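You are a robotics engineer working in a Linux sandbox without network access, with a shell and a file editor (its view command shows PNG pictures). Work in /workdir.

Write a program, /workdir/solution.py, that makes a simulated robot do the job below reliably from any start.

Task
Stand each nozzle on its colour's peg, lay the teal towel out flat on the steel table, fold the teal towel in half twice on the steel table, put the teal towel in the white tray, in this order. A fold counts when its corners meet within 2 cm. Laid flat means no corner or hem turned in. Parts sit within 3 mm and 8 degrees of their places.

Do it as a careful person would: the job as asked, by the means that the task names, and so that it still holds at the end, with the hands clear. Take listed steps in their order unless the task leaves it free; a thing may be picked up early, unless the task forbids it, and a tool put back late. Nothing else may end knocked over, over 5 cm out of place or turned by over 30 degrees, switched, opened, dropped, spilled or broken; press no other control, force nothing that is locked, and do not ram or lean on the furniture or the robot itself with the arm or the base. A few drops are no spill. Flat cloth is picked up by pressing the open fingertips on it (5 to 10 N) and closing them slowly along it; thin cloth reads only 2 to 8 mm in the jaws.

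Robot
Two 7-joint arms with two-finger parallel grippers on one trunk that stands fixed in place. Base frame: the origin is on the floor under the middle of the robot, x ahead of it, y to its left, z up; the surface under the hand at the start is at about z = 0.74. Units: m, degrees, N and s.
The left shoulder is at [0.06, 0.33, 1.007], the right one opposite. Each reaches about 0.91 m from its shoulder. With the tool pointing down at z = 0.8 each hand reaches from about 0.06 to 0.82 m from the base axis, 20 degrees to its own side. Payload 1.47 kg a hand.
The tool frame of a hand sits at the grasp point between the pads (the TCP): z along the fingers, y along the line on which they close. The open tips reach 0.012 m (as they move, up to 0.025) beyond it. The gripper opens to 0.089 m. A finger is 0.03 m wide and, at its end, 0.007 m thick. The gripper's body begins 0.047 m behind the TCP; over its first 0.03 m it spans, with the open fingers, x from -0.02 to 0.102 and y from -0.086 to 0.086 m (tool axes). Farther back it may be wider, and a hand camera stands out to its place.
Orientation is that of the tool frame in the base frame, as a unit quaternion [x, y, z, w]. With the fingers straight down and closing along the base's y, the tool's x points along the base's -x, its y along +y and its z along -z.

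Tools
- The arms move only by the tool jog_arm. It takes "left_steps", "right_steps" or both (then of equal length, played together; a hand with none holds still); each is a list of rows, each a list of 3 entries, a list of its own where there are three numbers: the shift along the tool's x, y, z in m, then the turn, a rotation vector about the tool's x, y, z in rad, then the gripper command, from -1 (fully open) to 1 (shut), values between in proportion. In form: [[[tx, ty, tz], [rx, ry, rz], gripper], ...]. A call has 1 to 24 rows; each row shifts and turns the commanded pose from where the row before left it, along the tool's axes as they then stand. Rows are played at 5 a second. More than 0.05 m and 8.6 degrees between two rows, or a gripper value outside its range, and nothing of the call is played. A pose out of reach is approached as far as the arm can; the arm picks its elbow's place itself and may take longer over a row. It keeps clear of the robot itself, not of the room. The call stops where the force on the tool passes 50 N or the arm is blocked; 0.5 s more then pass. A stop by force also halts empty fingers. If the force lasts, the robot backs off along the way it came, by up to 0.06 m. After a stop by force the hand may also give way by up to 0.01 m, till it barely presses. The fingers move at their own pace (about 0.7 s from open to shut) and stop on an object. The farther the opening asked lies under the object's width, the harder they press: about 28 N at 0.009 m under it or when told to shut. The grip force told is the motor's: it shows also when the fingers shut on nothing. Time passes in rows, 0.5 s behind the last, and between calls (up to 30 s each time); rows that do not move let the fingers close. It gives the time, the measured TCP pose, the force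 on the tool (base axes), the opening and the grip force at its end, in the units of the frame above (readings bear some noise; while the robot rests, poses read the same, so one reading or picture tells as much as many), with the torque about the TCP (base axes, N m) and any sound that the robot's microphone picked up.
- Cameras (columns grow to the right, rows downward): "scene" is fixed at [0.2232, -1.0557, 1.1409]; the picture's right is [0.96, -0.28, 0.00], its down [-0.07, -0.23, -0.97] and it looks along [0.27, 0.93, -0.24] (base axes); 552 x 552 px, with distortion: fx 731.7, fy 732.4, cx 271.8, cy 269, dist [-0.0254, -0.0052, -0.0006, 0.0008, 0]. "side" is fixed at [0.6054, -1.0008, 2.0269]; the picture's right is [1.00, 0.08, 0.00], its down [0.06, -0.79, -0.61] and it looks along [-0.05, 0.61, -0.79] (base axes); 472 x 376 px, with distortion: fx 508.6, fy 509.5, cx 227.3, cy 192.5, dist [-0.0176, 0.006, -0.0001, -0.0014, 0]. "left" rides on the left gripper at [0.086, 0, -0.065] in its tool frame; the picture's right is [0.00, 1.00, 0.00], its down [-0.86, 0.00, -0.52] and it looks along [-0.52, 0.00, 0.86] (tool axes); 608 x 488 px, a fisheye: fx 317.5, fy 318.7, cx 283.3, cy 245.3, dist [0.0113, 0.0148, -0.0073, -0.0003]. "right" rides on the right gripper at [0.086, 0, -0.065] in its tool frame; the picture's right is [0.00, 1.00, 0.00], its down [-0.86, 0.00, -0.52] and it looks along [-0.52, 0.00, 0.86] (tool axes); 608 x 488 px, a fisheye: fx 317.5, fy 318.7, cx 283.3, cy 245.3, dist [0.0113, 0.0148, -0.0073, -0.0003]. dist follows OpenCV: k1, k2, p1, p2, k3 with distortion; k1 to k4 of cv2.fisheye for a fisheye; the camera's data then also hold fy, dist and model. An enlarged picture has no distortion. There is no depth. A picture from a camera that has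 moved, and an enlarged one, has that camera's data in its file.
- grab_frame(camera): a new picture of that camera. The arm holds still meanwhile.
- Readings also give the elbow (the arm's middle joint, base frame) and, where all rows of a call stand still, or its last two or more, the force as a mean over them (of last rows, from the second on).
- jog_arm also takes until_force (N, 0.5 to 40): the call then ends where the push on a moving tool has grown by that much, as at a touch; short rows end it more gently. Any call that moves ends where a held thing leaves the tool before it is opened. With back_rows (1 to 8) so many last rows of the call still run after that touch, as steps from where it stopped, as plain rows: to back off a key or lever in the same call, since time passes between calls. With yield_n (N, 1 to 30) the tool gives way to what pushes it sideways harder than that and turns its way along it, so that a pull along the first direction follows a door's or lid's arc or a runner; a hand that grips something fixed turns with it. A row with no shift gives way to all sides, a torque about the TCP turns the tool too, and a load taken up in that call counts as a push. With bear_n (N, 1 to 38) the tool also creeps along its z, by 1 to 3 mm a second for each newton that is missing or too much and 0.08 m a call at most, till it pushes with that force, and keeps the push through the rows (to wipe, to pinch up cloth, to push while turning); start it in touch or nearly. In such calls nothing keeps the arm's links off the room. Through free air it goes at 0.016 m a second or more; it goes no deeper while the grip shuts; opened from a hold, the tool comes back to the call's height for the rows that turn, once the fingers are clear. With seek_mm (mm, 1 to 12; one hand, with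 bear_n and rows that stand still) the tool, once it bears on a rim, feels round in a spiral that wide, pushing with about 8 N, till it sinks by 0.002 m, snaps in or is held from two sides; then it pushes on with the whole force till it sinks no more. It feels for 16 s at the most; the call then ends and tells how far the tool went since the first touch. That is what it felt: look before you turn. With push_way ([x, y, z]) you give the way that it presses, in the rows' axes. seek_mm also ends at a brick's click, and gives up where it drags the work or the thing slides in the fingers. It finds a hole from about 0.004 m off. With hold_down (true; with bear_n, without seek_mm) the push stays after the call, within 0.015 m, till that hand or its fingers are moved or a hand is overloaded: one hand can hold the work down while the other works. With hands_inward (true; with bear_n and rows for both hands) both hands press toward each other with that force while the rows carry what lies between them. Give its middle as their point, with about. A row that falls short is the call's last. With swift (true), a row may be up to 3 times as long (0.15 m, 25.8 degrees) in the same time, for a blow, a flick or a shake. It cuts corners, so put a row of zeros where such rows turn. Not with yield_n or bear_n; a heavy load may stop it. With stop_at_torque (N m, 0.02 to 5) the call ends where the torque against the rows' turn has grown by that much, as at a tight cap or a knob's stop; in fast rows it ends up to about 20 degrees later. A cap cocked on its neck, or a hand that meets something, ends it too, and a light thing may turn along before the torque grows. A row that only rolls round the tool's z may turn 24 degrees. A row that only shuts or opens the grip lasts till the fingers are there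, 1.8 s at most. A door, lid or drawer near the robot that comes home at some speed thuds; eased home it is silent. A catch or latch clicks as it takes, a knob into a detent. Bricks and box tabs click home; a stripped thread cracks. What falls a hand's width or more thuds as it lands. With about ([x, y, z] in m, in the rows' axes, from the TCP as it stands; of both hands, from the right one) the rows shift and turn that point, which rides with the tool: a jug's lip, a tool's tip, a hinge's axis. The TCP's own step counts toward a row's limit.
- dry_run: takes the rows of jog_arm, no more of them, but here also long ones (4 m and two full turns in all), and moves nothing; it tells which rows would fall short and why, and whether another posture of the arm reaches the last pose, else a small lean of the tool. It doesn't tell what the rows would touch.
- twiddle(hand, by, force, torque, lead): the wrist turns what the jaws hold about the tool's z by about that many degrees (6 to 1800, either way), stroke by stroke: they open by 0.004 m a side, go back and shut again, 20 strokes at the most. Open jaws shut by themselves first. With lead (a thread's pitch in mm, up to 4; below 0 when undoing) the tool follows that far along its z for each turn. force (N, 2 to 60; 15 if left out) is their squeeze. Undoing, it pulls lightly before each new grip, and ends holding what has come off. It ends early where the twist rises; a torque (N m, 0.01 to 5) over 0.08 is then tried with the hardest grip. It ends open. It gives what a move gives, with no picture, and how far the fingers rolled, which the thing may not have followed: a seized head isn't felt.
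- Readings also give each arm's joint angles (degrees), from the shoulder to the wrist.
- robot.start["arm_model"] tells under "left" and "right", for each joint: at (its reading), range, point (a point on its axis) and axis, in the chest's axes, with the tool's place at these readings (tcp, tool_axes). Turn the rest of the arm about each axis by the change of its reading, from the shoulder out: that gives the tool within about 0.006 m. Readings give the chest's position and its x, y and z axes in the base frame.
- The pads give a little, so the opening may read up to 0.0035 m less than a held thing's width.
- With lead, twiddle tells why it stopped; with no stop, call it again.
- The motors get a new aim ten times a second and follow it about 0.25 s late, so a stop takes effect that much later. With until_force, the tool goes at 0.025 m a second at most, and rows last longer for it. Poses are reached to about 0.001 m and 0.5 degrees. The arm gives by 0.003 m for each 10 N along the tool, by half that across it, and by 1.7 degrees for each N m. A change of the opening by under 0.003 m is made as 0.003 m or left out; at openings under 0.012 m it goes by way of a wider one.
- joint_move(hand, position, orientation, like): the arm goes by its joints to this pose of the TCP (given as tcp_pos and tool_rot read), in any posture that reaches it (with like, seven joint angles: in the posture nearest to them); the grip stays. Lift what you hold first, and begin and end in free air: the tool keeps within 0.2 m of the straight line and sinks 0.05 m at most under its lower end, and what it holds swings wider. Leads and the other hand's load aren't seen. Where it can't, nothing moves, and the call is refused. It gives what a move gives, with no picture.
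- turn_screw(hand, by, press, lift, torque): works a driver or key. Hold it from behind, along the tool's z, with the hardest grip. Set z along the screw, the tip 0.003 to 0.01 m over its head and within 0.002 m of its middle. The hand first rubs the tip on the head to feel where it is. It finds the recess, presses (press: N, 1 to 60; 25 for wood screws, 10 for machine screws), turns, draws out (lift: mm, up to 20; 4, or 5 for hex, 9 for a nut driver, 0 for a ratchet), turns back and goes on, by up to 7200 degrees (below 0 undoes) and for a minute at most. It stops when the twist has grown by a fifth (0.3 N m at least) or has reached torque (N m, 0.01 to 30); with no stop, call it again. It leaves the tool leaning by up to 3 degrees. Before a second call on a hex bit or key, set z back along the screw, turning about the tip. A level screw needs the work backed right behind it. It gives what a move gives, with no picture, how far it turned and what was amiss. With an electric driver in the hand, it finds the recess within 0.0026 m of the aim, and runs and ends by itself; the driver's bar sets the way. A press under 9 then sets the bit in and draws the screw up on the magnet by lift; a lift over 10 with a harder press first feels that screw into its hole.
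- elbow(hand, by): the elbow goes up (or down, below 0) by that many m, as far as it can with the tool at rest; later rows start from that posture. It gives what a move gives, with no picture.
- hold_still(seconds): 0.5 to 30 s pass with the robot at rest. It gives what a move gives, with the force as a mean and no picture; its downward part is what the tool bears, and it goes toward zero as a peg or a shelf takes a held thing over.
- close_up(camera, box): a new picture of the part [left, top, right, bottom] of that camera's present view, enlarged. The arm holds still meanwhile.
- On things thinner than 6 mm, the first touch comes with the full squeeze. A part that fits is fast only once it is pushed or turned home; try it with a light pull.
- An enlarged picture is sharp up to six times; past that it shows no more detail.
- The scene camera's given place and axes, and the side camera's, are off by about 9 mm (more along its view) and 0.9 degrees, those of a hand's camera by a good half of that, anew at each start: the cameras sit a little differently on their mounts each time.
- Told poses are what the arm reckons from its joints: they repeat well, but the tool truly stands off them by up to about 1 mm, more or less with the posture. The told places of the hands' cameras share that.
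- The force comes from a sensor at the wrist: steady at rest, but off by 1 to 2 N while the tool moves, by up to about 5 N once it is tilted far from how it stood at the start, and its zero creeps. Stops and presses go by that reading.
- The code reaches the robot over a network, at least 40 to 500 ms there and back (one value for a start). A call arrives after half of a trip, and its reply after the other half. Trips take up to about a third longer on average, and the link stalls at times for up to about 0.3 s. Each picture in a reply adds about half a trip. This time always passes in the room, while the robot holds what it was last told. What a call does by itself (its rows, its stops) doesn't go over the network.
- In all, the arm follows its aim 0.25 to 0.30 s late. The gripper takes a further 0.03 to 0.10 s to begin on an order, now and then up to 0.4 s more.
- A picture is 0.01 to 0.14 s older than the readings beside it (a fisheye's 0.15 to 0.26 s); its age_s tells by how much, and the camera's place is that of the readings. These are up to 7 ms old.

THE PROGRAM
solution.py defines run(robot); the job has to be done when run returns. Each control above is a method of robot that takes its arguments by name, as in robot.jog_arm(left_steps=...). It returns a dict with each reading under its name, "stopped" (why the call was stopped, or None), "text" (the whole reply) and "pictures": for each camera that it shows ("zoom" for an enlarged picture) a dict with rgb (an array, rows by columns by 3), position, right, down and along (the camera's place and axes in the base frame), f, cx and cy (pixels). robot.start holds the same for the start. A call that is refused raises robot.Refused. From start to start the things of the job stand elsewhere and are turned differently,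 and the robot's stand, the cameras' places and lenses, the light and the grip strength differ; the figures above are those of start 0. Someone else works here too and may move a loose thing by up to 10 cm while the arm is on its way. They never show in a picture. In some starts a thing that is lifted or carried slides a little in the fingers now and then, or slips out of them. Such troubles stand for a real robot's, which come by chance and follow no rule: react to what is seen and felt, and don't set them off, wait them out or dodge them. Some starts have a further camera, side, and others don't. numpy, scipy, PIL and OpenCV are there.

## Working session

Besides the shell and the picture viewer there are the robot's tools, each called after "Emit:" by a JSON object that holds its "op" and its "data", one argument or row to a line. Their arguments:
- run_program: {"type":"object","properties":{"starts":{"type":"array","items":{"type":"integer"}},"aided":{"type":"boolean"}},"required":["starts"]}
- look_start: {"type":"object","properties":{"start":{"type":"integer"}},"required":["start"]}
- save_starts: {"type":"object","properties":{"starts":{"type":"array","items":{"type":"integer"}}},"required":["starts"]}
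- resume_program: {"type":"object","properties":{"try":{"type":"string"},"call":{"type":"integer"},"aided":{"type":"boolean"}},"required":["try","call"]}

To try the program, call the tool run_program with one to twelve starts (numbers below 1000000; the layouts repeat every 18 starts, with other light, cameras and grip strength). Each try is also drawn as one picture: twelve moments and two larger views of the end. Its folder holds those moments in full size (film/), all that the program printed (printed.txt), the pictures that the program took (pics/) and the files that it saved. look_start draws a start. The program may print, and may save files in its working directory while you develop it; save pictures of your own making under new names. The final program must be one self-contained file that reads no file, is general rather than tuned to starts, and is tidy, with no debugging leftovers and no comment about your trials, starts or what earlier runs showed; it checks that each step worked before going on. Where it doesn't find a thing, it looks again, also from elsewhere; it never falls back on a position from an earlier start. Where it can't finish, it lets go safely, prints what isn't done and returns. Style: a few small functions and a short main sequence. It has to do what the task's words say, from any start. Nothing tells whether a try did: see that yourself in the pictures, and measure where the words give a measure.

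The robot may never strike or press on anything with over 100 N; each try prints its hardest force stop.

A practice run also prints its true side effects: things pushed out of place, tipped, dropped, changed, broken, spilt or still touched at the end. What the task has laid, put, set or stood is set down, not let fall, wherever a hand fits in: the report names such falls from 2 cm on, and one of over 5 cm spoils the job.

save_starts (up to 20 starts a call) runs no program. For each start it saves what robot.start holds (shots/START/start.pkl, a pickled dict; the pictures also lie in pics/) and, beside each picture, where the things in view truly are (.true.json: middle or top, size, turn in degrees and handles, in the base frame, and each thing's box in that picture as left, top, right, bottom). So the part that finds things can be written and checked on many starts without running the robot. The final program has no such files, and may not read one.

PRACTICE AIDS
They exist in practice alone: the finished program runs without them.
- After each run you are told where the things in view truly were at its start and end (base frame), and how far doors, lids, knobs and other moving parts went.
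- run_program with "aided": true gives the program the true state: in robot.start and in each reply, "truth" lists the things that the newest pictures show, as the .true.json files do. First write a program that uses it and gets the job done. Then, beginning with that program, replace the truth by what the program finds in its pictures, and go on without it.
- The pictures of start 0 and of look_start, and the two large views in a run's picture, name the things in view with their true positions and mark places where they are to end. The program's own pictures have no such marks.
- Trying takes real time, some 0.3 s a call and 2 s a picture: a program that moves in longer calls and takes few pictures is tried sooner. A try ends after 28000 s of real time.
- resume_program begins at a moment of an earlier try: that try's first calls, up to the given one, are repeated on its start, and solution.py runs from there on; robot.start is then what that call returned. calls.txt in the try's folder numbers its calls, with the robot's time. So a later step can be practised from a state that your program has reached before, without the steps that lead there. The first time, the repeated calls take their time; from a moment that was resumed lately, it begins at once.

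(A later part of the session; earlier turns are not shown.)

```bash
cd /workdir/dev; ls -la; wc -l p*.py
```

```text
total 119516
drwxr-xr-x 6 agent agent      4096 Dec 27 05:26 .
drwxr-xr-x 7 agent agent      4096 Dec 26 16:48 ..
-rw-r--r-- 1 agent agent      3552 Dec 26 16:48 base0.py
-rw-r--r-- 1 agent agent      4051 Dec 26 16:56 base1.py
-rw-r--r-- 1 agent agent       627 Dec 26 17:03 build.py
-rw-r--r-- 1 agent agent       699 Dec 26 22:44 cache.py
-rw-r--r-- 1 agent agent      2073 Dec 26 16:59 cam0.py
-rw-r--r-- 1 agent agent       458 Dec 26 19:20 crop.py
-rw-r--r-- 1 agent agent      5761 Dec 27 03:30 dbg.py
-rw-r--r-- 1 agent agent       864 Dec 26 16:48 e1.py
-rw-r--r-- 1 agent agent      2704 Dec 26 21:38 e10.py
-rw-r--r-- 1 agent agent      4983 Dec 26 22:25 e11.py
-rw-r--r-- 1 agent agent       510 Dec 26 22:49 e12.py
-rw-r--r-- 1 agent agent      1711 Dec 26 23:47 e13.py
-rw-r--r-- 1 agent agent       289 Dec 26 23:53 e14.py
-rw-r--r-- 1 agent agent       354 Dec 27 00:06 e15.py
-rw-r--r-- 1 agent agent       412 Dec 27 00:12 e16.py
-rw-r--r-- 1 agent agent      1131 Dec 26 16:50 e2.py
-rw-r--r-- 1 agent agent       796 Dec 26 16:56 e3.py
-rw-r--r-- 1 agent agent       454 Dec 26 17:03 e4.py
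-rw-r--r-- 1 agent agent      1053 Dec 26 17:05 e5.py
-rw-r--r-- 1 agent agent       206 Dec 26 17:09 e6.py
-rw-r--r-- 1 agent agent      1326 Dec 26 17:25 e7.py
-rw-r--r-- 1 agent agent      4111 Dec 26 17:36 e8.py
-rw-r--r-- 1 agent agent      1126 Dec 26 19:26 e9.py
-rw-r--r-- 1 agent agent      1151 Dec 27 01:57 f2.py
-rw-r--r-- 1 agent agent      1260 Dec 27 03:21 f3.py
-rw-r--r-- 1 agent agent      3628 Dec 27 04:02 fake.py
-rw-r--r-- 1 agent agent       865 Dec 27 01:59 jobs.py
-rw-r--r-- 1 agent agent       842 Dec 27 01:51 off.py
drwxr-xr-x 2 agent agent      4096 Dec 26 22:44 old
drwxr-xr-x 2 agent agent      4096 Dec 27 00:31 old2
drwxr-xr-x 2 agent agent      4096 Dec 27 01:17 old3
drwxr-xr-x 2 agent agent      4096 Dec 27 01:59 old4
-rw-r--r-- 1 agent agent      1948 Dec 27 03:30 p0_head.py
-rw-r--r-- 1 agent agent      3767 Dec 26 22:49 p1_view.py
-rw-r--r-- 1 agent agent     10336 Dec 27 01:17 p2_rig.py
-rw-r--r-- 1 agent agent      5510 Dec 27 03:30 p3_survey.py
-rw-r--r-- 1 agent agent     12360 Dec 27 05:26 p4_nozzles.py
-rw-r--r-- 1 agent agent      9118 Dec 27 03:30 p5_see.py
-rw-r--r-- 1 agent agent      9606 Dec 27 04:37 p6_cloth.py
-rw-r--r-- 1 agent agent     11641 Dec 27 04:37 p7_spread.py
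-rw-r--r-- 1 agent agent      5104 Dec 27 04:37 p8_fold.py
-rw-r--r-- 1 agent agent      1423 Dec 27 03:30 p9_main.py
-rw-r--r-- 1 agent agent      2355 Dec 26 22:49 r0.py
-rw-r--r-- 1 agent agent      1254 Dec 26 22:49 rs.py
-rw-r--r-- 1 agent agent       316 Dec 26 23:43 sh2.py
-rw-r--r-- 1 agent agent       532 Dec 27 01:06 sh3.py
-rw-r--r-- 1 agent agent       556 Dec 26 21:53 show.py
-rw-r--r-- 1 agent agent      1535 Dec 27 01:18 sm.py
-rw-r--r-- 1 agent agent     79474 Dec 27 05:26 sol.py
-rw-r--r-- 1 agent agent 121897949 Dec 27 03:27 states.pkl
-rw-r--r-- 1 agent agent       776 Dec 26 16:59 t1.py
-rw-r--r-- 1 agent agent      1363 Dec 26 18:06 t10.py
-rw-r--r-- 1 agent agent       717 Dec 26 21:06 t11.py
-rw-r--r-- 1 agent agent      1642 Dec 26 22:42 t12.py
-rw-r--r-- 1 agent agent      1681 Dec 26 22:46 t13.py
-rw-r--r-- 1 agent agent      1156 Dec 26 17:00 t2.py
-rw-r--r-- 1 agent agent       668 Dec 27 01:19 t20.py
-rw-r--r-- 1 agent agent      1724 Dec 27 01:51 t21.py
-rw-r--r-- 1 agent agent      1264 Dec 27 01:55 t22.py
-rw-r--r-- 1 agent agent       771 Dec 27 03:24 t23.py
-rw-r--r-- 1 agent agent      1535 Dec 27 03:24 t24.py
-rw-r--r-- 1 agent agent      2462 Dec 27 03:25 t25.py
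-rw-r--r-- 1 agent agent      1114 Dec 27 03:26 t26.py
-rw-r--r-- 1 agent agent      1099 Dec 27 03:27 t27.py
-rw-r--r-- 1 agent agent      1903 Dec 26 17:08 t3.py
-rw-r--r-- 1 agent agent       843 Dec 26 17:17 t4.py
-rw-r--r-- 1 agent agent      1053 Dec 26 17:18 t5.py
-rw-r--r-- 1 agent agent       583 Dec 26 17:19 t6.py
-rw-r--r-- 1 agent agent      1197 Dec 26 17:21 t7.py
-rw-r--r-- 1 agent agent      1050 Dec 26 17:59 t8.py
-rw-r--r-- 1 agent agent       831 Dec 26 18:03 t9.py
-rw-r--r-- 1 agent agent       259 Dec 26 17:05 tr.py
-rw-r--r-- 1 agent agent       746 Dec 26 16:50 view.py
-rw-r--r-- 1 agent agent      5381 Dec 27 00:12 x0.py
-rw-r--r-- 1 agent agent      4565 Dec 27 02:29 x1.py
-rw-r--r-- 1 agent agent       629 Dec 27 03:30 x2.py
-rw-r--r-- 1 agent agent      2050 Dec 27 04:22 x3.py
-rw-r--r-- 1 agent agent       393 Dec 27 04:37 x4.py
-rw-r--r-- 1 agent agent      2898 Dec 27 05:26 x5.py
-rw-r--r-- 1 agent agent      1064 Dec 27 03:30 xr.py
   57 p0_head.py
   73 p1_view.py
  206 p2_rig.py
  106 p3_survey.py
  234 p4_nozzles.py
  163 p5_see.py
  180 p6_cloth.py
  215 p7_spread.py
   91 p8_fold.py
   38 p9_main.py
 1363 total
```

```bash
cd /workdir/dev; cat p0_head.py p1*.py p2*.py
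```

```text
"""Nozzles onto their pegs, then the towel: spread, folded twice and put in the tray.

Lengths are in m and angles in degrees, in the robot's base frame.
"""
import itertools
import time
from collections import namedtuple

import cv2
import numpy as np
from scipy import ndimage
from scipy.optimize import least_squares
from scipy.spatial.transform import Rotation

HANDS = ("left", "right")
SIDE = {"left": 1, "right": -1}
SHOULDER = {hand: np.array([0.06, 0.33 * SIDE[hand], 1.007]) for hand in HANDS}
TABLE = 0.74                    # height of the table top
OPEN = 0.089                    # widest opening of a gripper
TIPS = 0.025                    # nearly shut fingertips reach this far beyond the TCP
WALL_GAP = 0.015                # at least this much lies between the table's left edge and the wall
OTHER = {"left": "right", "right": "left"}
HOME = {hand: np.array([0.46, 0.26 * SIDE[hand], 1.02, 180 * SIDE[hand], 0, 0, OPEN]) for hand in HANDS}

HUES = {"red": (2, 14), "yellow": (42, 12), "green": (127, 25), "blue": (225, 18), "teal": (179, 24)}
COLOURS = ("red", "yellow", "green", "blue")
DISC_Z, DISC_RADIUS, PEG_HEIGHT = TABLE + 0.010, 0.017, 0.030
BODY_RADIUS, BODY_LENGTH, BODY_MIDDLE = 0.011, 0.025, 0.0215    # a nozzle's coloured part
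LENGTH, WIDTH = 0.39, 0.272     # the towel
TRAY = np.array([0.266, 0.236])  # the middle line of the tray's rim
RIM_Z = TABLE + 0.024


class Unfinished(Exception):
    """A step cannot be completed."""


def unit(vector):
    return np.asarray(vector, float) / (np.linalg.norm(vector, axis=-1, keepdims=True) + 1e-12)


def heading(degrees):
    return np.stack([np.cos(np.radians(degrees)), np.sin(np.radians(degrees))], -1)


def bearing(vector):
    return np.degrees(np.arctan2(vector[..., 1], vector[..., 0]))


def wrapped(degrees, period=360):
    return (degrees + period / 2) % period - period / 2


def distance(a, b):
    return np.linalg.norm(np.asarray(a) - b, axis=-1)


# ---------------------------------------------------------------- pictures

class View:
    """A hand camera's picture; `fix` (shift, turn, in the camera's axes) corrects its told pose."""

    def __init__(self, picture, fix):
        self.picture = picture
        told = np.array([picture["right"], picture["down"], picture["along"]])
        self.axes = Rotation.from_rotvec(fix[3:]).as_matrix() @ told
        self.origin = picture["position"] + fix[:3] @ told
        self.focal = np.array([picture["f"], picture.get("fy", picture["f"])])
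        self.centre = np.array([picture["cx"], picture["cy"]])
        self.fisheye = picture["dist"] if picture.get("model") == "fisheye" else None
        self._balanced = None

    def bend(self, angle):
        if self.fisheye is None:
            return np.tan(angle)
        return angle * np.polyval([*self.fisheye[::-1], 1], angle ** 2)

    def project(self, points):
        local = (np.asarray(points) - self.origin) @ self.axes.T
        angle = np.arctan2(np.linalg.norm(local[..., :2], axis=-1, keepdims=True), local[..., 2:])
        return unit(local[..., :2]) * self.bend(np.minimum(angle, 1.45)) * self.focal + self.centre

    def rays(self, pixels):
        flat = (np.asarray(pixels, float) - self.centre) / self.focal
        angles = np.linspace(0, 1.45, 1500)
        angle = np.interp(np.linalg.norm(flat, axis=-1, keepdims=True), self.bend(angles), angles)
        return np.concatenate([unit(flat) * np.sin(angle), np.cos(angle)], -1) @ self.axes

    def on_plane(self, pixels, z):
        rays = self.rays(pixels)
        return (self.origin + rays * (z - self.origin[2]) / np.minimum(rays[..., 2:], -0.01))[..., :2]

    def sample(self, image, points, z):
        """What `image` shows at these (x, y) places on the level z."""
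        pixels = self.project(np.concatenate([points, np.full_like(points[..., :1], z)], -1)).astype(np.float32)
        return cv2.remap(image, pixels[..., 0], pixels[..., 1], cv2.INTER_LINEAR)

    @property
    def balanced(self):
        """The picture with the grey of the room scaled to (1, 1, 1)."""
        if self._balanced is None:
            image = cv2.GaussianBlur(self.picture["rgb"].astype(np.float32), (0, 0), 0.7)
            pixels = image.reshape(-1, 3)[::7]
            value = pixels.max(1)
            grey = (value > np.percentile(value, 60)) & (pixels.min(1) > 0.7 * value)
            self._balanced = image / (np.median(pixels[grey], 0) if grey.any() else value.mean()).astype(np.float32)
        return self._balanced

    def mask(self, colour):
        hue, saturation, value = cv2.split(cv2.cvtColor(self.balanced, cv2.COLOR_RGB2HSV))
        middle, spread = HUES[colour]
        near = np.abs((hue - middle + 180) % 360 - 180) < spread
        vivid = saturation > (0.42 if colour in ("red", "yellow") else 0.28)
        return (near & vivid & (saturation * value > 0.07)).astype(np.uint8)

    def blobs(self, colour, z, least, without=()):
        """Patches of a colour as (place on the level z, outline in pixels), leaving out some convex solids."""
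        found, mask = [], self.mask(colour)
        for solid in without:
            cv2.fillConvexPoly(mask, cv2.convexHull(self.project(solid).round().astype(np.int32)), 0)
        for outline in cv2.findContours(mask, cv2.RETR_EXTERNAL, cv2.CHAIN_APPROX_NONE)[0]:
            if cv2.contourArea(outline) < 12:
                continue
            pixels = outline[:, 0].astype(float)
            moments = cv2.moments(cv2.convexHull((self.on_plane(pixels, z) * 1000).astype(np.float32)))
            if least < moments["m00"] * 1e-6 < 3e-3:
                found.append((np.array([moments["m10"], moments["m01"]]) / moments["m00"] / 1000, pixels))
        return found


# ---------------------------------------------------------------- arms

# Points on a hand's outline, in its tool frame: fingertips, knuckles, camera, the box opposite it, wrist.
HAND_OUTLINE = np.array([[x, y, z] for x, half, z in (
    (-0.015, 0.035, TIPS), (0.015, 0.035, TIPS), (-0.02, 0.07, -0.047), (0.02, 0.07, -0.047), (0.117, 0.02, -0.06),
    (-0.062, 0.03, -0.085), (-0.05, 0.05, -0.17), (0.05, 0.05, -0.17), (-0.08, 0.08, -0.25), (0.08, 0.08, -0.25))
    for y in (-half, half)])


def attitude(yaw, lean):
    """Fingers down, turned by `yaw` (0: camera toward the robot), the tips swung by `lean` (x, y)."""
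    return (Rotation.from_rotvec([lean[1], -lean[0], 0], degrees=True)
            * Rotation.from_euler("z", yaw, degrees=True) * Rotation.from_quat([0, 1, 0, 0]))


def reaches(hand, point, lean):
    """Whether the arm reaches a point, with its fingers leaning so, and has some bend to spare."""
    cos, sin = heading(np.hypot(*lean))
    along, offset = np.r_[sin * unit(lean), -cos], point - SHOULDER[hand]
    return np.hypot(offset @ along - 0.25, np.linalg.norm(np.cross(offset, along)) - 0.076) < 0.625


def reaching_lean(hand, point):
    """The least outward lean of the fingers with which the arm reaches a point."""
    leans = np.arange(46)[:, None] * unit(point[:2] - SHOULDER[hand][:2])
    return next((lean for lean in leans if reaches(hand, point, lean)), leans[-1])


class Arm:
    """An arm's kinematics, to foresee what it reaches and where its elbow goes."""

    def __init__(self, model, chest):
        self.at, self.range = np.array(model["at"]), np.array(model["range"])
        self.axes, self.points = np.array(model["axis"]), np.array(model["point"]) + chest
        self.tcp, self.tool = np.array(model["tcp"]) + chest, np.array(model["tool_axes"]).T

    def chain(self, joints):
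        """The joints' points and axes, the TCP and the tool's axes at these joint angles."""
        turns = Rotation.from_rotvec(self.axes * (joints - self.at)[:, None], degrees=True).as_matrix()
        turn, shift, points, axes = np.eye(3), np.zeros(3), [], []
        for point, axis, own in zip(self.points, self.axes, turns):
            points.append(turn @ point + shift)
            axes.append(turn @ axis)
            shift, turn = shift + turn @ (point - own @ point), turn @ own
        return np.array(points), np.array(axes), turn @ self.tcp + shift, turn @ self.tool

    def settle(self, joints, pose, swivel=0.0):
        """The least change of the joints that reaches a pose, after `swivel` degrees of self-motion."""
        goal = attitude(pose[3], pose[4:6]).as_matrix()
        for step in range(3):
            points, axes, tcp, tool = self.chain(joints)
            jacobian = np.c_[np.cross(axes, tcp - points), axes].T
            error = np.r_[pose[:3] - tcp, Rotation.from_matrix(goal @ tool.T).as_rotvec()]
            joints = joints + np.degrees(np.linalg.lstsq(jacobian, error, rcond=1e-3)[0])
            if swivel and not step:
                free = np.linalg.svd(jacobian)[2][-1]
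                joints = joints + swivel * free * np.sign(free[0] - free[2])
        return joints

    def sweep(self, joints, track):
        """How far to the left the elbow's housing gets along a track; inf if a joint nears its limit."""
        widest = -np.inf
        for pose in track:
            joints = self.settle(joints, pose)
            points, axes = self.chain(joints)[:2]
            widest = max(widest, points[3, 1] + 0.13 * max(axes[3, 1], 0.45))
            if np.any(np.abs(joints - self.range.mean(1)) > np.ptp(self.range, axis=1) / 2 - 2):
                return np.inf
        return widest


class Rig:
    """Both arms, driven by absolute poses [x, y, z, yaw, lean x, lean y, opening]."""

    def __init__(self, robot):
        self.robot = robot
        self.reading = dict(robot.start)
        self.fix = {hand: np.zeros(6) for hand in HANDS}
        self.left_arm = Arm(robot.start["arm_model"]["left"], robot.start["chest position"])
        self.wall = 0.49                    # until it is seen: as near as leaves room for the arm
        self.aim = {}
        for hand in HANDS:
            yaw = SIDE[hand] * (self.reading[hand + "_joint angles"][6] + 170)
            gap = 0 if self.reading[hand + "_grasp_force"] > 5 else self.width(hand)
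            self.aim[hand] = np.array([0, 0, 0, yaw, 0, 0, gap])
            self.sync(hand)

    def call(self, control, **arguments):
        reply = getattr(self.robot, control)(**arguments)
        self.reading.update(reply)
        return reply

    def place(self, hand):
        return np.array(self.reading[hand + "_tcp_pos"])

    def force(self, hand):
        return np.array(self.reading[hand + "_wrist_force"])

    def width(self, hand):
        return self.reading[hand + "_grip_width"]

    def look(self, hand):
        time.sleep(0.35)                    # a picture is older than its readings: let the arm come to rest
        return View(self.call("grab_frame", camera=hand)["pictures"][hand], self.fix[hand])

    def sync(self, hand):
        """Take the measured pose as the commanded one."""
        measured = Rotation.from_quat(self.reading[hand + "_tool_rot"])
        along = measured.apply([0, 0, 1])
        lean = unit(along[:2]) * np.degrees(np.arctan2(np.hypot(*along[:2]), -along[2]))
        last = self.aim[hand][3]
        yaw = last - (attitude(last, lean).inv() * measured).as_rotvec(degrees=True)[2]
        self.aim[hand] = np.r_[self.place(hand), yaw, lean, self.aim[hand][6]]

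    def pose(self, hand, at=(), z=None, yaw=None, lean=None, gap=None):
        """The present pose with the given parts changed."""
        pose = self.aim[hand].copy()
        pose[:len(at)] = at
        for part, value in ((2, z), (3, yaw), (slice(4, 6), lean), (6, gap)):
            if value is not None:
                pose[part] = value
        return pose

    def reaching(self, hand, point, yaw=None, gap=None):
        return self.pose(hand, point, yaw=yaw, lean=reaching_lean(hand, point), gap=gap)

    def rows(self, hand, track):
        rows = []
        for a, b in zip([self.aim[hand], *track], track):
            back = attitude(a[3], a[4:6]).inv()
            rows.append([back.apply(b[:3] - a[:3]).round(6).tolist(),
                         (back * attitude(b[3], b[4:6])).as_rotvec().round(6).tolist(),
                         float(np.clip(1 - 2 * b[6] / OPEN, -1, 1))])
        return rows

    def repose(self, hand, pose, joints):
        """Go to a pose in the posture nearest to these joint angles, if the arm can."""
        try:
            self.call("joint_move", hand=hand, position=pose[:3].tolist(), like=list(map(float, joints)),
                      orientation=attitude(pose[3], pose[4:6]).as_quat().tolist())
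        except self.robot.Refused:
            return
        self.sync(hand)

    def tuck_elbow(self, track):
        """Swivel the left elbow beforehand if the track would swing it against the wall."""
        here, now = self.aim["left"], np.array(self.reading["left_joint angles"])
        widest = self.left_arm.sweep(now, track)
        if widest < self.wall - 0.012 or distance(here[:3], np.array(track)[:, :3]).max() < 0.02:
            return
        options = [(widest, now)]
        for swivel in (-10, 10):
            joints = now
            for count in range(1, 8):
                joints = self.left_arm.settle(joints, here, swivel)
                widest = self.left_arm.sweep(joints, [here, *track])
                options.append((max(widest, self.wall - 0.05) + 0.0015 * count, joints))
                if widest < self.wall - 0.05:
                    break
        best = min(options, key=lambda option: option[0])[1]
        note("  tuck", options[0][0], min(o[0] for o in options), now, best.round())  #D
        if best is not now:
            self.repose("left", here, best)

    def off_wall(self, pose):
        """The left hand's pose, shifted as far as it takes to keep the hand off the wall."""
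        excess = pose[1] + attitude(pose[3], pose[4:6]).apply(HAND_OUTLINE)[:, 1].max() - (self.wall - 0.002)
        if excess > 0: note("  wall", excess, pose)  #D
        return np.r_[pose[0], pose[1] - max(excess, 0), pose[2:]]

    def play(self, tracks, **options):
        """Play one pose a row; tells whether the hands went all the way."""
        arrived = True
        for first in range(0, len(next(iter(tracks.values()))), 24):
            part = {hand: track[first:first + 24] for hand, track in tracks.items()}
            if "left" in part:
                part["left"] = [self.off_wall(pose) for pose in part["left"]]
                self.tuck_elbow(part["left"])
            reply = self.call("jog_arm", **{hand + "_steps": self.rows(hand, part[hand]) for hand in part}, **options)
            for hand in part:
                self.aim[hand] = part[hand][-1].copy()
                astray = distance(self.aim[hand][:3], self.place(hand)) > (0.003 if "out of reach" in reply["text"] else 0.015)
                if astray and not reply["stopped"]: note("  MISS", hand, self.aim[hand], self.place(hand))  #D
                if reply["stopped"] or "bear_n" in options or astray:
                    self.sync(hand)
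                    arrived = False
            if reply["stopped"]:
                break
        return arrived

    def move(self, ways, step=0.045, **options):
        """Go straight from pose to pose; `ways` holds equally many poses for each hand that moves."""
        turn = 22 if options.get("swift") else 8
        tracks = {hand: [self.aim[hand]] for hand in ways}
        for poses in zip(*ways.values()):
            changes = [pose - tracks[hand][-1] for hand, pose in zip(ways, poses)]
            count = max(max(np.linalg.norm(c[:3]) / step, (abs(c[3]) + np.hypot(*c[4:6])) / turn) for c in changes)
            count = max(1, int(np.ceil(count - 1e-6)))
            for hand, pose in zip(ways, poses):
                tracks[hand] += list(np.linspace(tracks[hand][-1], pose, count + 1)[1:])
        return self.play({hand: track[1:] for hand, track in tracks.items()}, **options)

    def go(self, hand, at=(), z=None, yaw=None, lean=None, gap=None, **options):
        return self.move({hand: [self.pose(hand, at, z, yaw, lean, gap)]}, **options)
```

```bash
cd /workdir/dev; cat p3*.py p4*.py
```

```text
# ---------------------------------------------------------------- survey

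def disc_centre(view, outline):
    points = view.on_plane(outline, DISC_Z)
    fit = least_squares(lambda p: distance(points, p[:2]) - p[2], [*points.mean(0), DISC_RADIUS],
                        loss="cauchy", f_scale=0.0004, x_scale=0.001)
    on_circle = np.mean(np.abs(fit.fun) < 0.0012)
    return fit.x[:2] if on_circle > 0.6 and abs(fit.x[2] - DISC_RADIUS) < 0.002 else None


def find_pegs(view):
    """The four discs, one of each colour, in an evenly spaced row; None if they are not all seen."""
    discs = [[centre for _, outline in view.blobs(colour, DISC_Z, 5e-4)
              if (centre := disc_centre(view, outline)) is not None] for colour in COLOURS]
    for row in itertools.product(*discs):
        row = np.array(row)
        steps = np.diff(row[np.argsort(row[:, np.ptp(row, axis=0).argmax()])], axis=0)
        if distance(steps, steps.mean(0)).max() < 0.005 and 0.04 < np.linalg.norm(steps.mean(0)) < 0.08:
            return row
    return None


def calibrate(rig, shots, pegs):
    """Fit the hand cameras' mounting errors and the pegs' places to the discs seen in (hand, view) shots."""
    sightings = []
    for hand, view in shots:
        for index, colour in enumerate(COLOURS):
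            for place, outline in view.blobs(colour, DISC_Z, 5e-4):
                if distance(place, pegs[index]) < 0.03 and (centre := disc_centre(view, outline)) is not None:
                    sightings.append((HANDS.index(hand), view.picture, index, view.project([*centre, DISC_Z])))

    def misfit(p):
        fixes, places = p[:12].reshape(2, 6), p[12:].reshape(4, 2)
        errors = [View(picture, fixes[hand]).on_plane(pixel, DISC_Z) - places[index]
                  for hand, picture, index, pixel in sightings]
        return np.r_[np.ravel(errors) / 0.0004, (fixes / np.repeat([0.004, 0.008], 3)).ravel(),
                     (places - pegs).ravel() / 0.03]

    fit = least_squares(misfit, np.r_[np.zeros(12), pegs.ravel()], loss="soft_l1", f_scale=2, x_scale=0.001)
    rig.fix = dict(zip(HANDS, fit.x[:12].reshape(2, 6)))
    note("calib", len(sightings), [s[0] for s in sightings].count(1), "rms mm", np.sqrt(np.mean(fit.fun[:-20] ** 2)) * 0.4, "fix", fit.x[:12] * 1000, "pegs", fit.x[12:])  #D
    return fit.x[12:].reshape(4, 2)


def table_edge(view, start, outward):
    """How far from `start` the table ends in the direction `outward`: the sharpest long step into the dark."""
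    reach = np.arange(0.06, 0.3, 0.002)
    along = np.linspace(-0.08, 0.08, 41)[:, None, None] * np.array([outward[1], -outward[0]])
    band = view.sample(view.balanced, start + reach[:, None] * outward + along, TABLE)
    level = np.log(band + 0.05)
    drop = np.median((level[:, :-4] - level[:, 4:]).max(-1) * (band[:, 4:].sum(-1) > 0), 0)
    first = np.argmax(drop > min(0.18, 0.7 * drop.max()))
    return reach[2:-2][first + drop[first:first + 5].argmax()]


class Bench:
    """The fixed things: the pegs, the table's front edge and the wall along its left edge."""

    def __init__(self, pegs, view):
        self.pegs = dict(zip(COLOURS, pegs))
        self.rack = pegs.mean(0)
        self.front = self.rack[0] - table_edge(view, self.rack, np.array([-1, 0]))
        self.wall = self.rack[1] + table_edge(view, self.rack + [0, 0.06], np.array([0, 1])) + 0.06 + WALL_GAP
        self.middle = pegs[:, 1].min() - 0.058 - LENGTH / 2     # of the place where the towel is to be spread
        self.tray_moved = np.zeros(2)                           # by the robot: along y, and its turn


def turn_cameras_outward(rig):
    """The wrists start near a joint limit, where the elbows would swing wide: turn them before going anywhere."""
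    ways = {}
    for hand in HANDS:
        yaw, goal = rig.aim[hand][3], 180 * SIDE[hand]
        ways[hand] = [rig.pose(hand, yaw=yaw + 0.22 * (goal - yaw)),
                      rig.pose(hand, HOME[hand][:3], yaw=yaw + 0.5 * (goal - yaw)), HOME[hand]]
    rig.move({hand: way[:1] for hand, way in ways.items()}, swift=True)
    rig.move({hand: way[1:] for hand, way in ways.items()}, swift=True)


def survey(rig):
    """Find the pegs, and calibrate both hand cameras on them from several sides."""
    shots = [(hand, View(rig.robot.start["pictures"][hand], rig.fix[hand])) for hand in HANDS]
    turn_cameras_outward(rig)
    pegs = find_pegs(shots[0][1])
    for place in ((0.42, 0.26, 1.0), (0.55, 0.28, 0.98), (0.45, 0.12, 1.0), (0.34, 0.28, 0.98)):
        if pegs is None:
            rig.go("left", place, lean=(20, 0))
            pegs = find_pegs(rig.look("left"))
    if pegs is None:
        raise Unfinished("the pegs were not found")
    x, y = pegs.mean(0)
    for hand, at, yaw, lean in (("left", (x, y - 0.06, 0.96), 90, (0, 0)),
                                ("left", (x + 0.01, y, 0.86), 180, (5, 0)),
                                ("left", (x - 0.06, y, 0.98), 180, (12, 0))):
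        rig.go(hand, at, yaw=yaw, lean=lean, swift=True)
        shots.append((hand, rig.look(hand)))
    overview = shots[-1][1].picture
    for at, yaw, lean in (((x - 0.06, y - 0.30, 0.98), -180, (20, 20)), ((x - 0.03, y - 0.26, 0.90), -260, (5, 15))):
        rig.go("right", at, yaw=yaw, lean=lean, swift=True)
        shots.append(("right", rig.look("right")))
    rig.move({"right": [HOME["right"]]}, swift=True)
    pegs = calibrate(rig, shots, pegs)
    bench = Bench(pegs, View(overview, rig.fix["left"]))
    rig.wall = bench.wall
    return bench


# ---------------------------------------------------------------- nozzles

UP = np.array([0.0, 0.0, 1.0])
GRIP_Z = TABLE + 0.042          # TCP height at which the fingertips hold a standing nozzle's body
LYING_Z = TABLE + TIPS + 0.003  # and that for one that has fallen over
NOZZLE_GAP = 0.046
ELBOW_IN = (15, 12, -12, 130, 5, 40, 5)     # joint angles of the left arm, well away from the wall
Sighting = namedtuple("Sighting", "place misfit outline")       # the misfit is that of a standing nozzle


def body_misfit(view, outline, middle, axis):
    """How far (pixels) a patch's hull lies from that of a nozzle's body, leaving out the end behind its neck."""
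    across = unit(np.cross(axis, [0.3, 0.8, 0.1]))
    ring = BODY_RADIUS * heading(np.arange(0, 360, 10)) @ [across, np.cross(axis, across)]
    ends = middle + np.outer([-0.5, 0.5], axis) * BODY_LENGTH
    rims = view.project(np.vstack([ends[0] + ring, ends[1] + ring]))
    foot, neck = view.project(ends)
    ways = heading(bearing(neck - foot) + np.linspace(70, 290, 23)).T
    return (outline @ ways).max(0) + 0.3 - (rims @ ways).max(0)


def fit_standing(view, outline, base=TABLE):
    z = base + BODY_MIDDLE
    fit = least_squares(lambda p: body_misfit(view, outline, np.r_[p, z], UP), view.on_plane(outline.mean(0), z),
                        loss="soft_l1", f_scale=0.7, diff_step=1e-4)
    scale = distance(view.origin, np.r_[fit.x, z]) / view.focal[0]
    return fit.x, np.sqrt(np.mean(fit.fun ** 2)) * scale


def rod(place, radius, low, high):
    return [(*(place + radius * way), z) for way in heading(np.arange(0, 360, 15)) for z in (low, high)]


def find_nozzle(view, bench, colour):
    """The nozzle of this colour where it is loose on the table; None if it is not seen there."""
    peg = bench.pegs[colour]
    without = rod(peg, DISC_RADIUS + 0.003, DISC_Z - 0.003, DISC_Z), rod(peg, 0.007, DISC_Z, DISC_Z + PEG_HEIGHT + 0.002)
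    seen = [Sighting(*fit_standing(view, outline), outline)
            for place, outline in view.blobs(colour, TABLE + BODY_MIDDLE, 1.2e-4, without)
            if bench.front - 0.02 < place[0] < bench.front + 0.55 and bench.middle - 0.3 < place[1] < bench.wall + 0.01]
    note("   find", colour, [s[:2] for s in seen], (truth(colour) or {}).get("centre"))  #D
    return min((one for one in seen if one.misfit < 0.004), key=lambda one: one.misfit, default=None)


def peg_is_bare(view, bench, colour):
    disc = bench.pegs[colour] + np.arange(0.002, 0.015, 0.002)[:, None, None] * heading(np.arange(0, 360, 10))
    note("   bare", colour, view.sample(view.mask(colour), disc, DISC_Z).mean())  #D
    return view.sample(view.mask(colour), disc, DISC_Z).mean() > 0.87


def plan_grasp(bench, place, others, z=GRIP_Z, gap=NOZZLE_GAP, yaws=range(60, 271, 15), tilts=range(-32, 33, 8)):
    """The hand's (room, yaw, lean) that reaches a nozzle and keeps off its neighbours, the rack and the wall."""
    plans = []
    obstacles = [(other, 0.014) for other in others] + [(peg, 0.011 if z >= GRIP_Z else 0.02) for peg in bench.pegs.values()]
    for yaw, tilt in itertools.product(yaws, tilts):
        lean = tilt * heading(yaw)
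        outline = attitude(yaw, lean).apply(HAND_OUTLINE) + (*place, z)
        room, body = bench.wall - outline[:, 1].max(), outline[4:]
        for other, radius in obstacles:
            offset = np.abs(heading(np.array([yaw, yaw + 90])) @ (other - place)) - [0.015, gap / 2 + 0.014]
            room = min(room, np.linalg.norm(np.maximum(offset, 0)) + min(offset.max(), 0) - radius,
                       np.maximum(distance(body[:, :2], other) - 0.03, body[:, 2] - TABLE - 0.055).min())
        room -= 0.05 * (not reaches("left", (*place, z + 0.03), lean))
        plans.append((min(room, 0.015) - 1e-5 * abs(yaw - 180) - 2e-4 * abs(tilt), yaw, lean))
    return max(plans, key=lambda plan: plan[0])


def has_nozzle(rig):
    return rig.aim["left"][6] < 0.015 and 0.02 < rig.width("left") < 0.031


def shut_on_nozzle(rig):
    rig.move({"left": [rig.pose("left", gap=gap) for gap in (0.032, 0.012)]})
    note("  grip", rig.aim["left"], rig.width("left"), rig.force("left"))  #D
    return has_nozzle(rig)


def lift_nozzle(rig, place, z):
    """From the pose above it: go down around a nozzle, grip it and lift it over its neighbours."""
    rig.go("left", (*place, z + 0.035))
    rig.go("left", z=z, until_force=6)
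    return (rig.place("left")[2] < z + 0.006 and shut_on_nozzle(rig)
            and rig.go("left", z=z + 0.058, step=0.03) and has_nozzle(rig))


def release_nozzle(rig):
    rig.go("left", gap=max(0.034, min(rig.aim["left"][6], NOZZLE_GAP)))
    rig.go("left", z=max(rig.aim["left"][2], GRIP_Z + 0.07))


def clear_spot(bench, others):
    """A place beside the rack where the hand has room to lean both ways."""
    x = min(bench.rack[0] + np.array([-0.09, 0.09]), key=lambda x: abs(x - 0.52))
    spots = [np.array([x, bench.wall - off]) for off in (0.22, 0.25, 0.28, 0.31)]
    return max(spots, key=lambda spot: min([0.075, *(distance(spot, other) for other in others)]))


def bring_out(rig, bench, place, others):
    """Take a fallen nozzle out of a tight place, by whatever grip there is room for."""
    room, yaw, lean = plan_grasp(bench, place, others, LYING_Z, 0.062)
    z = LYING_Z + 0.0002 * np.linalg.norm(lean)
    note("  bring out", place, room, yaw, lean)  #D
    rig.go("left", (*(place - 0.01 * np.sin(np.radians(lean))), GRIP_Z + 0.06), yaw=yaw, lean=lean, gap=0.062, swift=True)
    rig.go("left", z=z + 0.035)
    rig.go("left", z=z, until_force=6)
    shut_on_nozzle(rig)
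    peek("scene")  #D
    if rig.width("left") > 0.015 and rig.go("left", z=z + 0.058, step=0.03) and rig.go("left", clear_spot(bench, others)):
        rig.go("left", z=z + 0.02)
        rig.go("left", z=z, until_force=3)
    rig.go("left", gap=0.062)
    rig.go("left", z=GRIP_Z + 0.07)


def stand_up(rig, bench, place, axis, others):
    """Take a fallen nozzle to a clear spot, grip it anew with the hand leaning, and swing it upright."""
    aside = 0.007                                        # a grip so far off its middle tells the foot by its width
    room, yaw, lean = max((plan_grasp(bench, place - aside * heading(yaw), others, LYING_Z, 0.04, [yaw], [0])
                           for yaw in axis % 180 + np.array([0, 180]) if 20 < yaw < 310), key=lambda plan: plan[0])
    note("  stand up", place, axis, room)  #D
    if room < -0.002:
        return bring_out(rig, bench, place, others)
    rig.go("left", (*(place - aside * heading(yaw)), GRIP_Z + 0.06), yaw=yaw, lean=lean, gap=0.04, swift=True)
    if not lift_nozzle(rig, place - aside * heading(yaw), LYING_Z):
        return
    tilts = (56, -32) if rig.width("left") > 0.025 else (-32, 56)
    x, y = clear_spot(bench, others)

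    def leaning(tilt, height, gap):
        cos, sin = heading(tilt)
        return rig.pose("left", (x, y + 0.002 - TIPS * sin, TABLE + height + TIPS * cos), yaw=270, lean=(0, tilt), gap=gap)

    if not (rig.go("left", (x, y + aside), yaw=270) and has_nozzle(rig)):
        return
    rig.tuck_elbow([leaning(tilt, 0.03, 0) for way in ((0, tilts[0]), tilts) for tilt in np.linspace(*way, 8)])
    rig.go("left", z=LYING_Z + 0.01)
    rig.go("left", z=LYING_Z - 0.002, until_force=3)
    rig.go("left", gap=0.036)
    rig.move({"left": [leaning(tilt, 0.002 + 0.015 * abs(heading(tilt)[1]), 0.036) for tilt in np.linspace(0, tilts[0], 8)[1:]]})
    peek("scene")  #D
    if shut_on_nozzle(rig):
        rig.move({"left": [leaning(tilt, 0.034, 0.012) for tilt in np.linspace(*tilts, 7)]})
        rig.move({"left": [leaning(tilts[1], 0.014, 0.012)]}, until_force=3)
        peek("scene")  #D
    rig.go("left", gap=0.04)
    rig.go("left", z=GRIP_Z + 0.13)
    rig.repose("left", rig.pose("left", (x, y - 0.03, 0.95), yaw=180, lean=(0, 0)), ELBOW_IN)


def pick_nozzle(rig, bench, colour, place, others):
    """Look again from just above, as it may have been moved or knocked over, and lift it; gives where it stood, or None."""
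    for _ in range(4):
        _, yaw, lean = plan_grasp(bench, place, others)
        rig.go("left", (*place, GRIP_Z + 0.06), yaw=yaw, lean=lean, gap=NOZZLE_GAP, swift=True)
        seen = find_nozzle(rig.look("left"), bench, colour)
        if seen is None:
            return None
        moved, place = distance(seen.place, place), seen.place
        if moved < 0.008:
            break
    else:
        return None
    if seen.misfit > 0.0009:
        yaw = 270 if reaches("left", (*(place - [0, 0.086]), GRIP_Z + 0.07), (0, 0)) else 200
        rig.go("left", (*(place + 0.086 * heading(yaw)), GRIP_Z + 0.07), yaw=yaw, lean=(0, 0), swift=True)   # camera over it
        view = rig.look("left")
        if (seen := find_nozzle(view, bench, colour)) is None:
            return None
        centre, size, turn = cv2.minAreaRect((view.on_plane(seen.outline, TABLE + 0.017) * 1000).astype(np.float32))
        centre, place = np.array(centre) / 1000, seen.place
        note("  above", centre, size, turn, truth(colour))  #D
        if view.sample(view.mask(colour), centre + 0.002 * heading(np.arange(0, 360, 45))[None], TABLE + 0.017).all():
            return stand_up(rig, bench, centre, turn + 90 * (size[0] < size[1]), others)
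        _, yaw, lean = plan_grasp(bench, place, others)
        rig.go("left", (*place, GRIP_Z + 0.06), yaw=yaw, lean=lean, swift=True)
    return place if lift_nozzle(rig, place, GRIP_Z) else None


def seat_nozzle(rig, place, peg):
    """Slide the nozzle, lifted from `place`, down its peg; one that will not go on is put back."""
    seated, start = GRIP_Z + DISC_Z - TABLE, rig.aim["left"][:2]
    if not (rig.go("left", start + peg - place) and has_nozzle(rig)):
        return False
    rig.go("left", z=seated + PEG_HEIGHT + 0.008)
    rig.go("left", z=seated - 0.005, until_force=5)
    if has_nozzle(rig) and rig.place("left")[2] > seated + 0.004:
        note("  caught", rig.place("left")[2] - seated)  #D
        rig.play({"left": [rig.pose("left")]}, bear_n=8, seek_mm=7)
    note("  seat", rig.place("left"), rig.place("left")[2] - seated, rig.force("left"), rig.width("left"))  #D
    if has_nozzle(rig) and rig.place("left")[2] > seated + 0.02:
        rig.move({"left": [rig.pose("left", z=GRIP_Z + 0.065), rig.pose("left", start, GRIP_Z + 0.065)]})
        rig.go("left", z=GRIP_Z - 0.005, until_force=3)
        return False
    return has_nozzle(rig)


def look_at_rack(rig, bench, shift=(0, 0)):
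    pose = rig.pose("left", (*(bench.rack + shift - [0.06, 0]), 0.98), yaw=180, lean=(12, 0), gap=OPEN)
    if not rig.move({"left": [pose]}, swift=True):
        rig.repose("left", pose, ELBOW_IN)
    return rig.look("left")


def find_loose(rig, bench, view, colours):
    """Sightings of these nozzles; for those that do not show in the view, the table is searched from elsewhere."""
    loose = {}
    for shift in (None, (0.12, -0.03), (0.08, -0.22), (-0.04, -0.12), (0.03, 0.05)):
        view = look_at_rack(rig, bench, shift) if shift else view
        loose.update({colour: seen for colour in colours - set(loose) if (seen := find_nozzle(view, bench, colour))})
        if len(loose) == len(colours):
            break
    return loose


def place_nozzles(rig, bench):
    """Seat the nozzles, standing ones with the most room first; gives the colours of those that are not seated."""
    seated, tries = set(), dict.fromkeys(COLOURS, 0)
    while True:
        view = look_at_rack(rig, bench)
        bare = {colour for colour in COLOURS if peg_is_bare(view, bench, colour)}
        seated -= bare
        loose = len(seated) < len(COLOURS) and find_loose(rig, bench, view, set(COLOURS) - seated)
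        if not loose or min(tries[colour] for colour in loose) >= 12:
            return sorted(bare.union(loose or ()))
        others = {colour: [seen.place for name, seen in loose.items() if name != colour] for colour in loose}
        colour = min(loose, key=lambda name: (tries[name] // 3 + 2 * (loose[name].misfit > 0.0011),
                                              -plan_grasp(bench, loose[name].place, others[name])[0]))
        tries[colour] += 1
        place = pick_nozzle(rig, bench, colour, loose[colour].place, others[colour])
        if place is not None and seat_nozzle(rig, place, bench.pegs[colour]):
            seated.add(colour)
        release_nozzle(rig)
```

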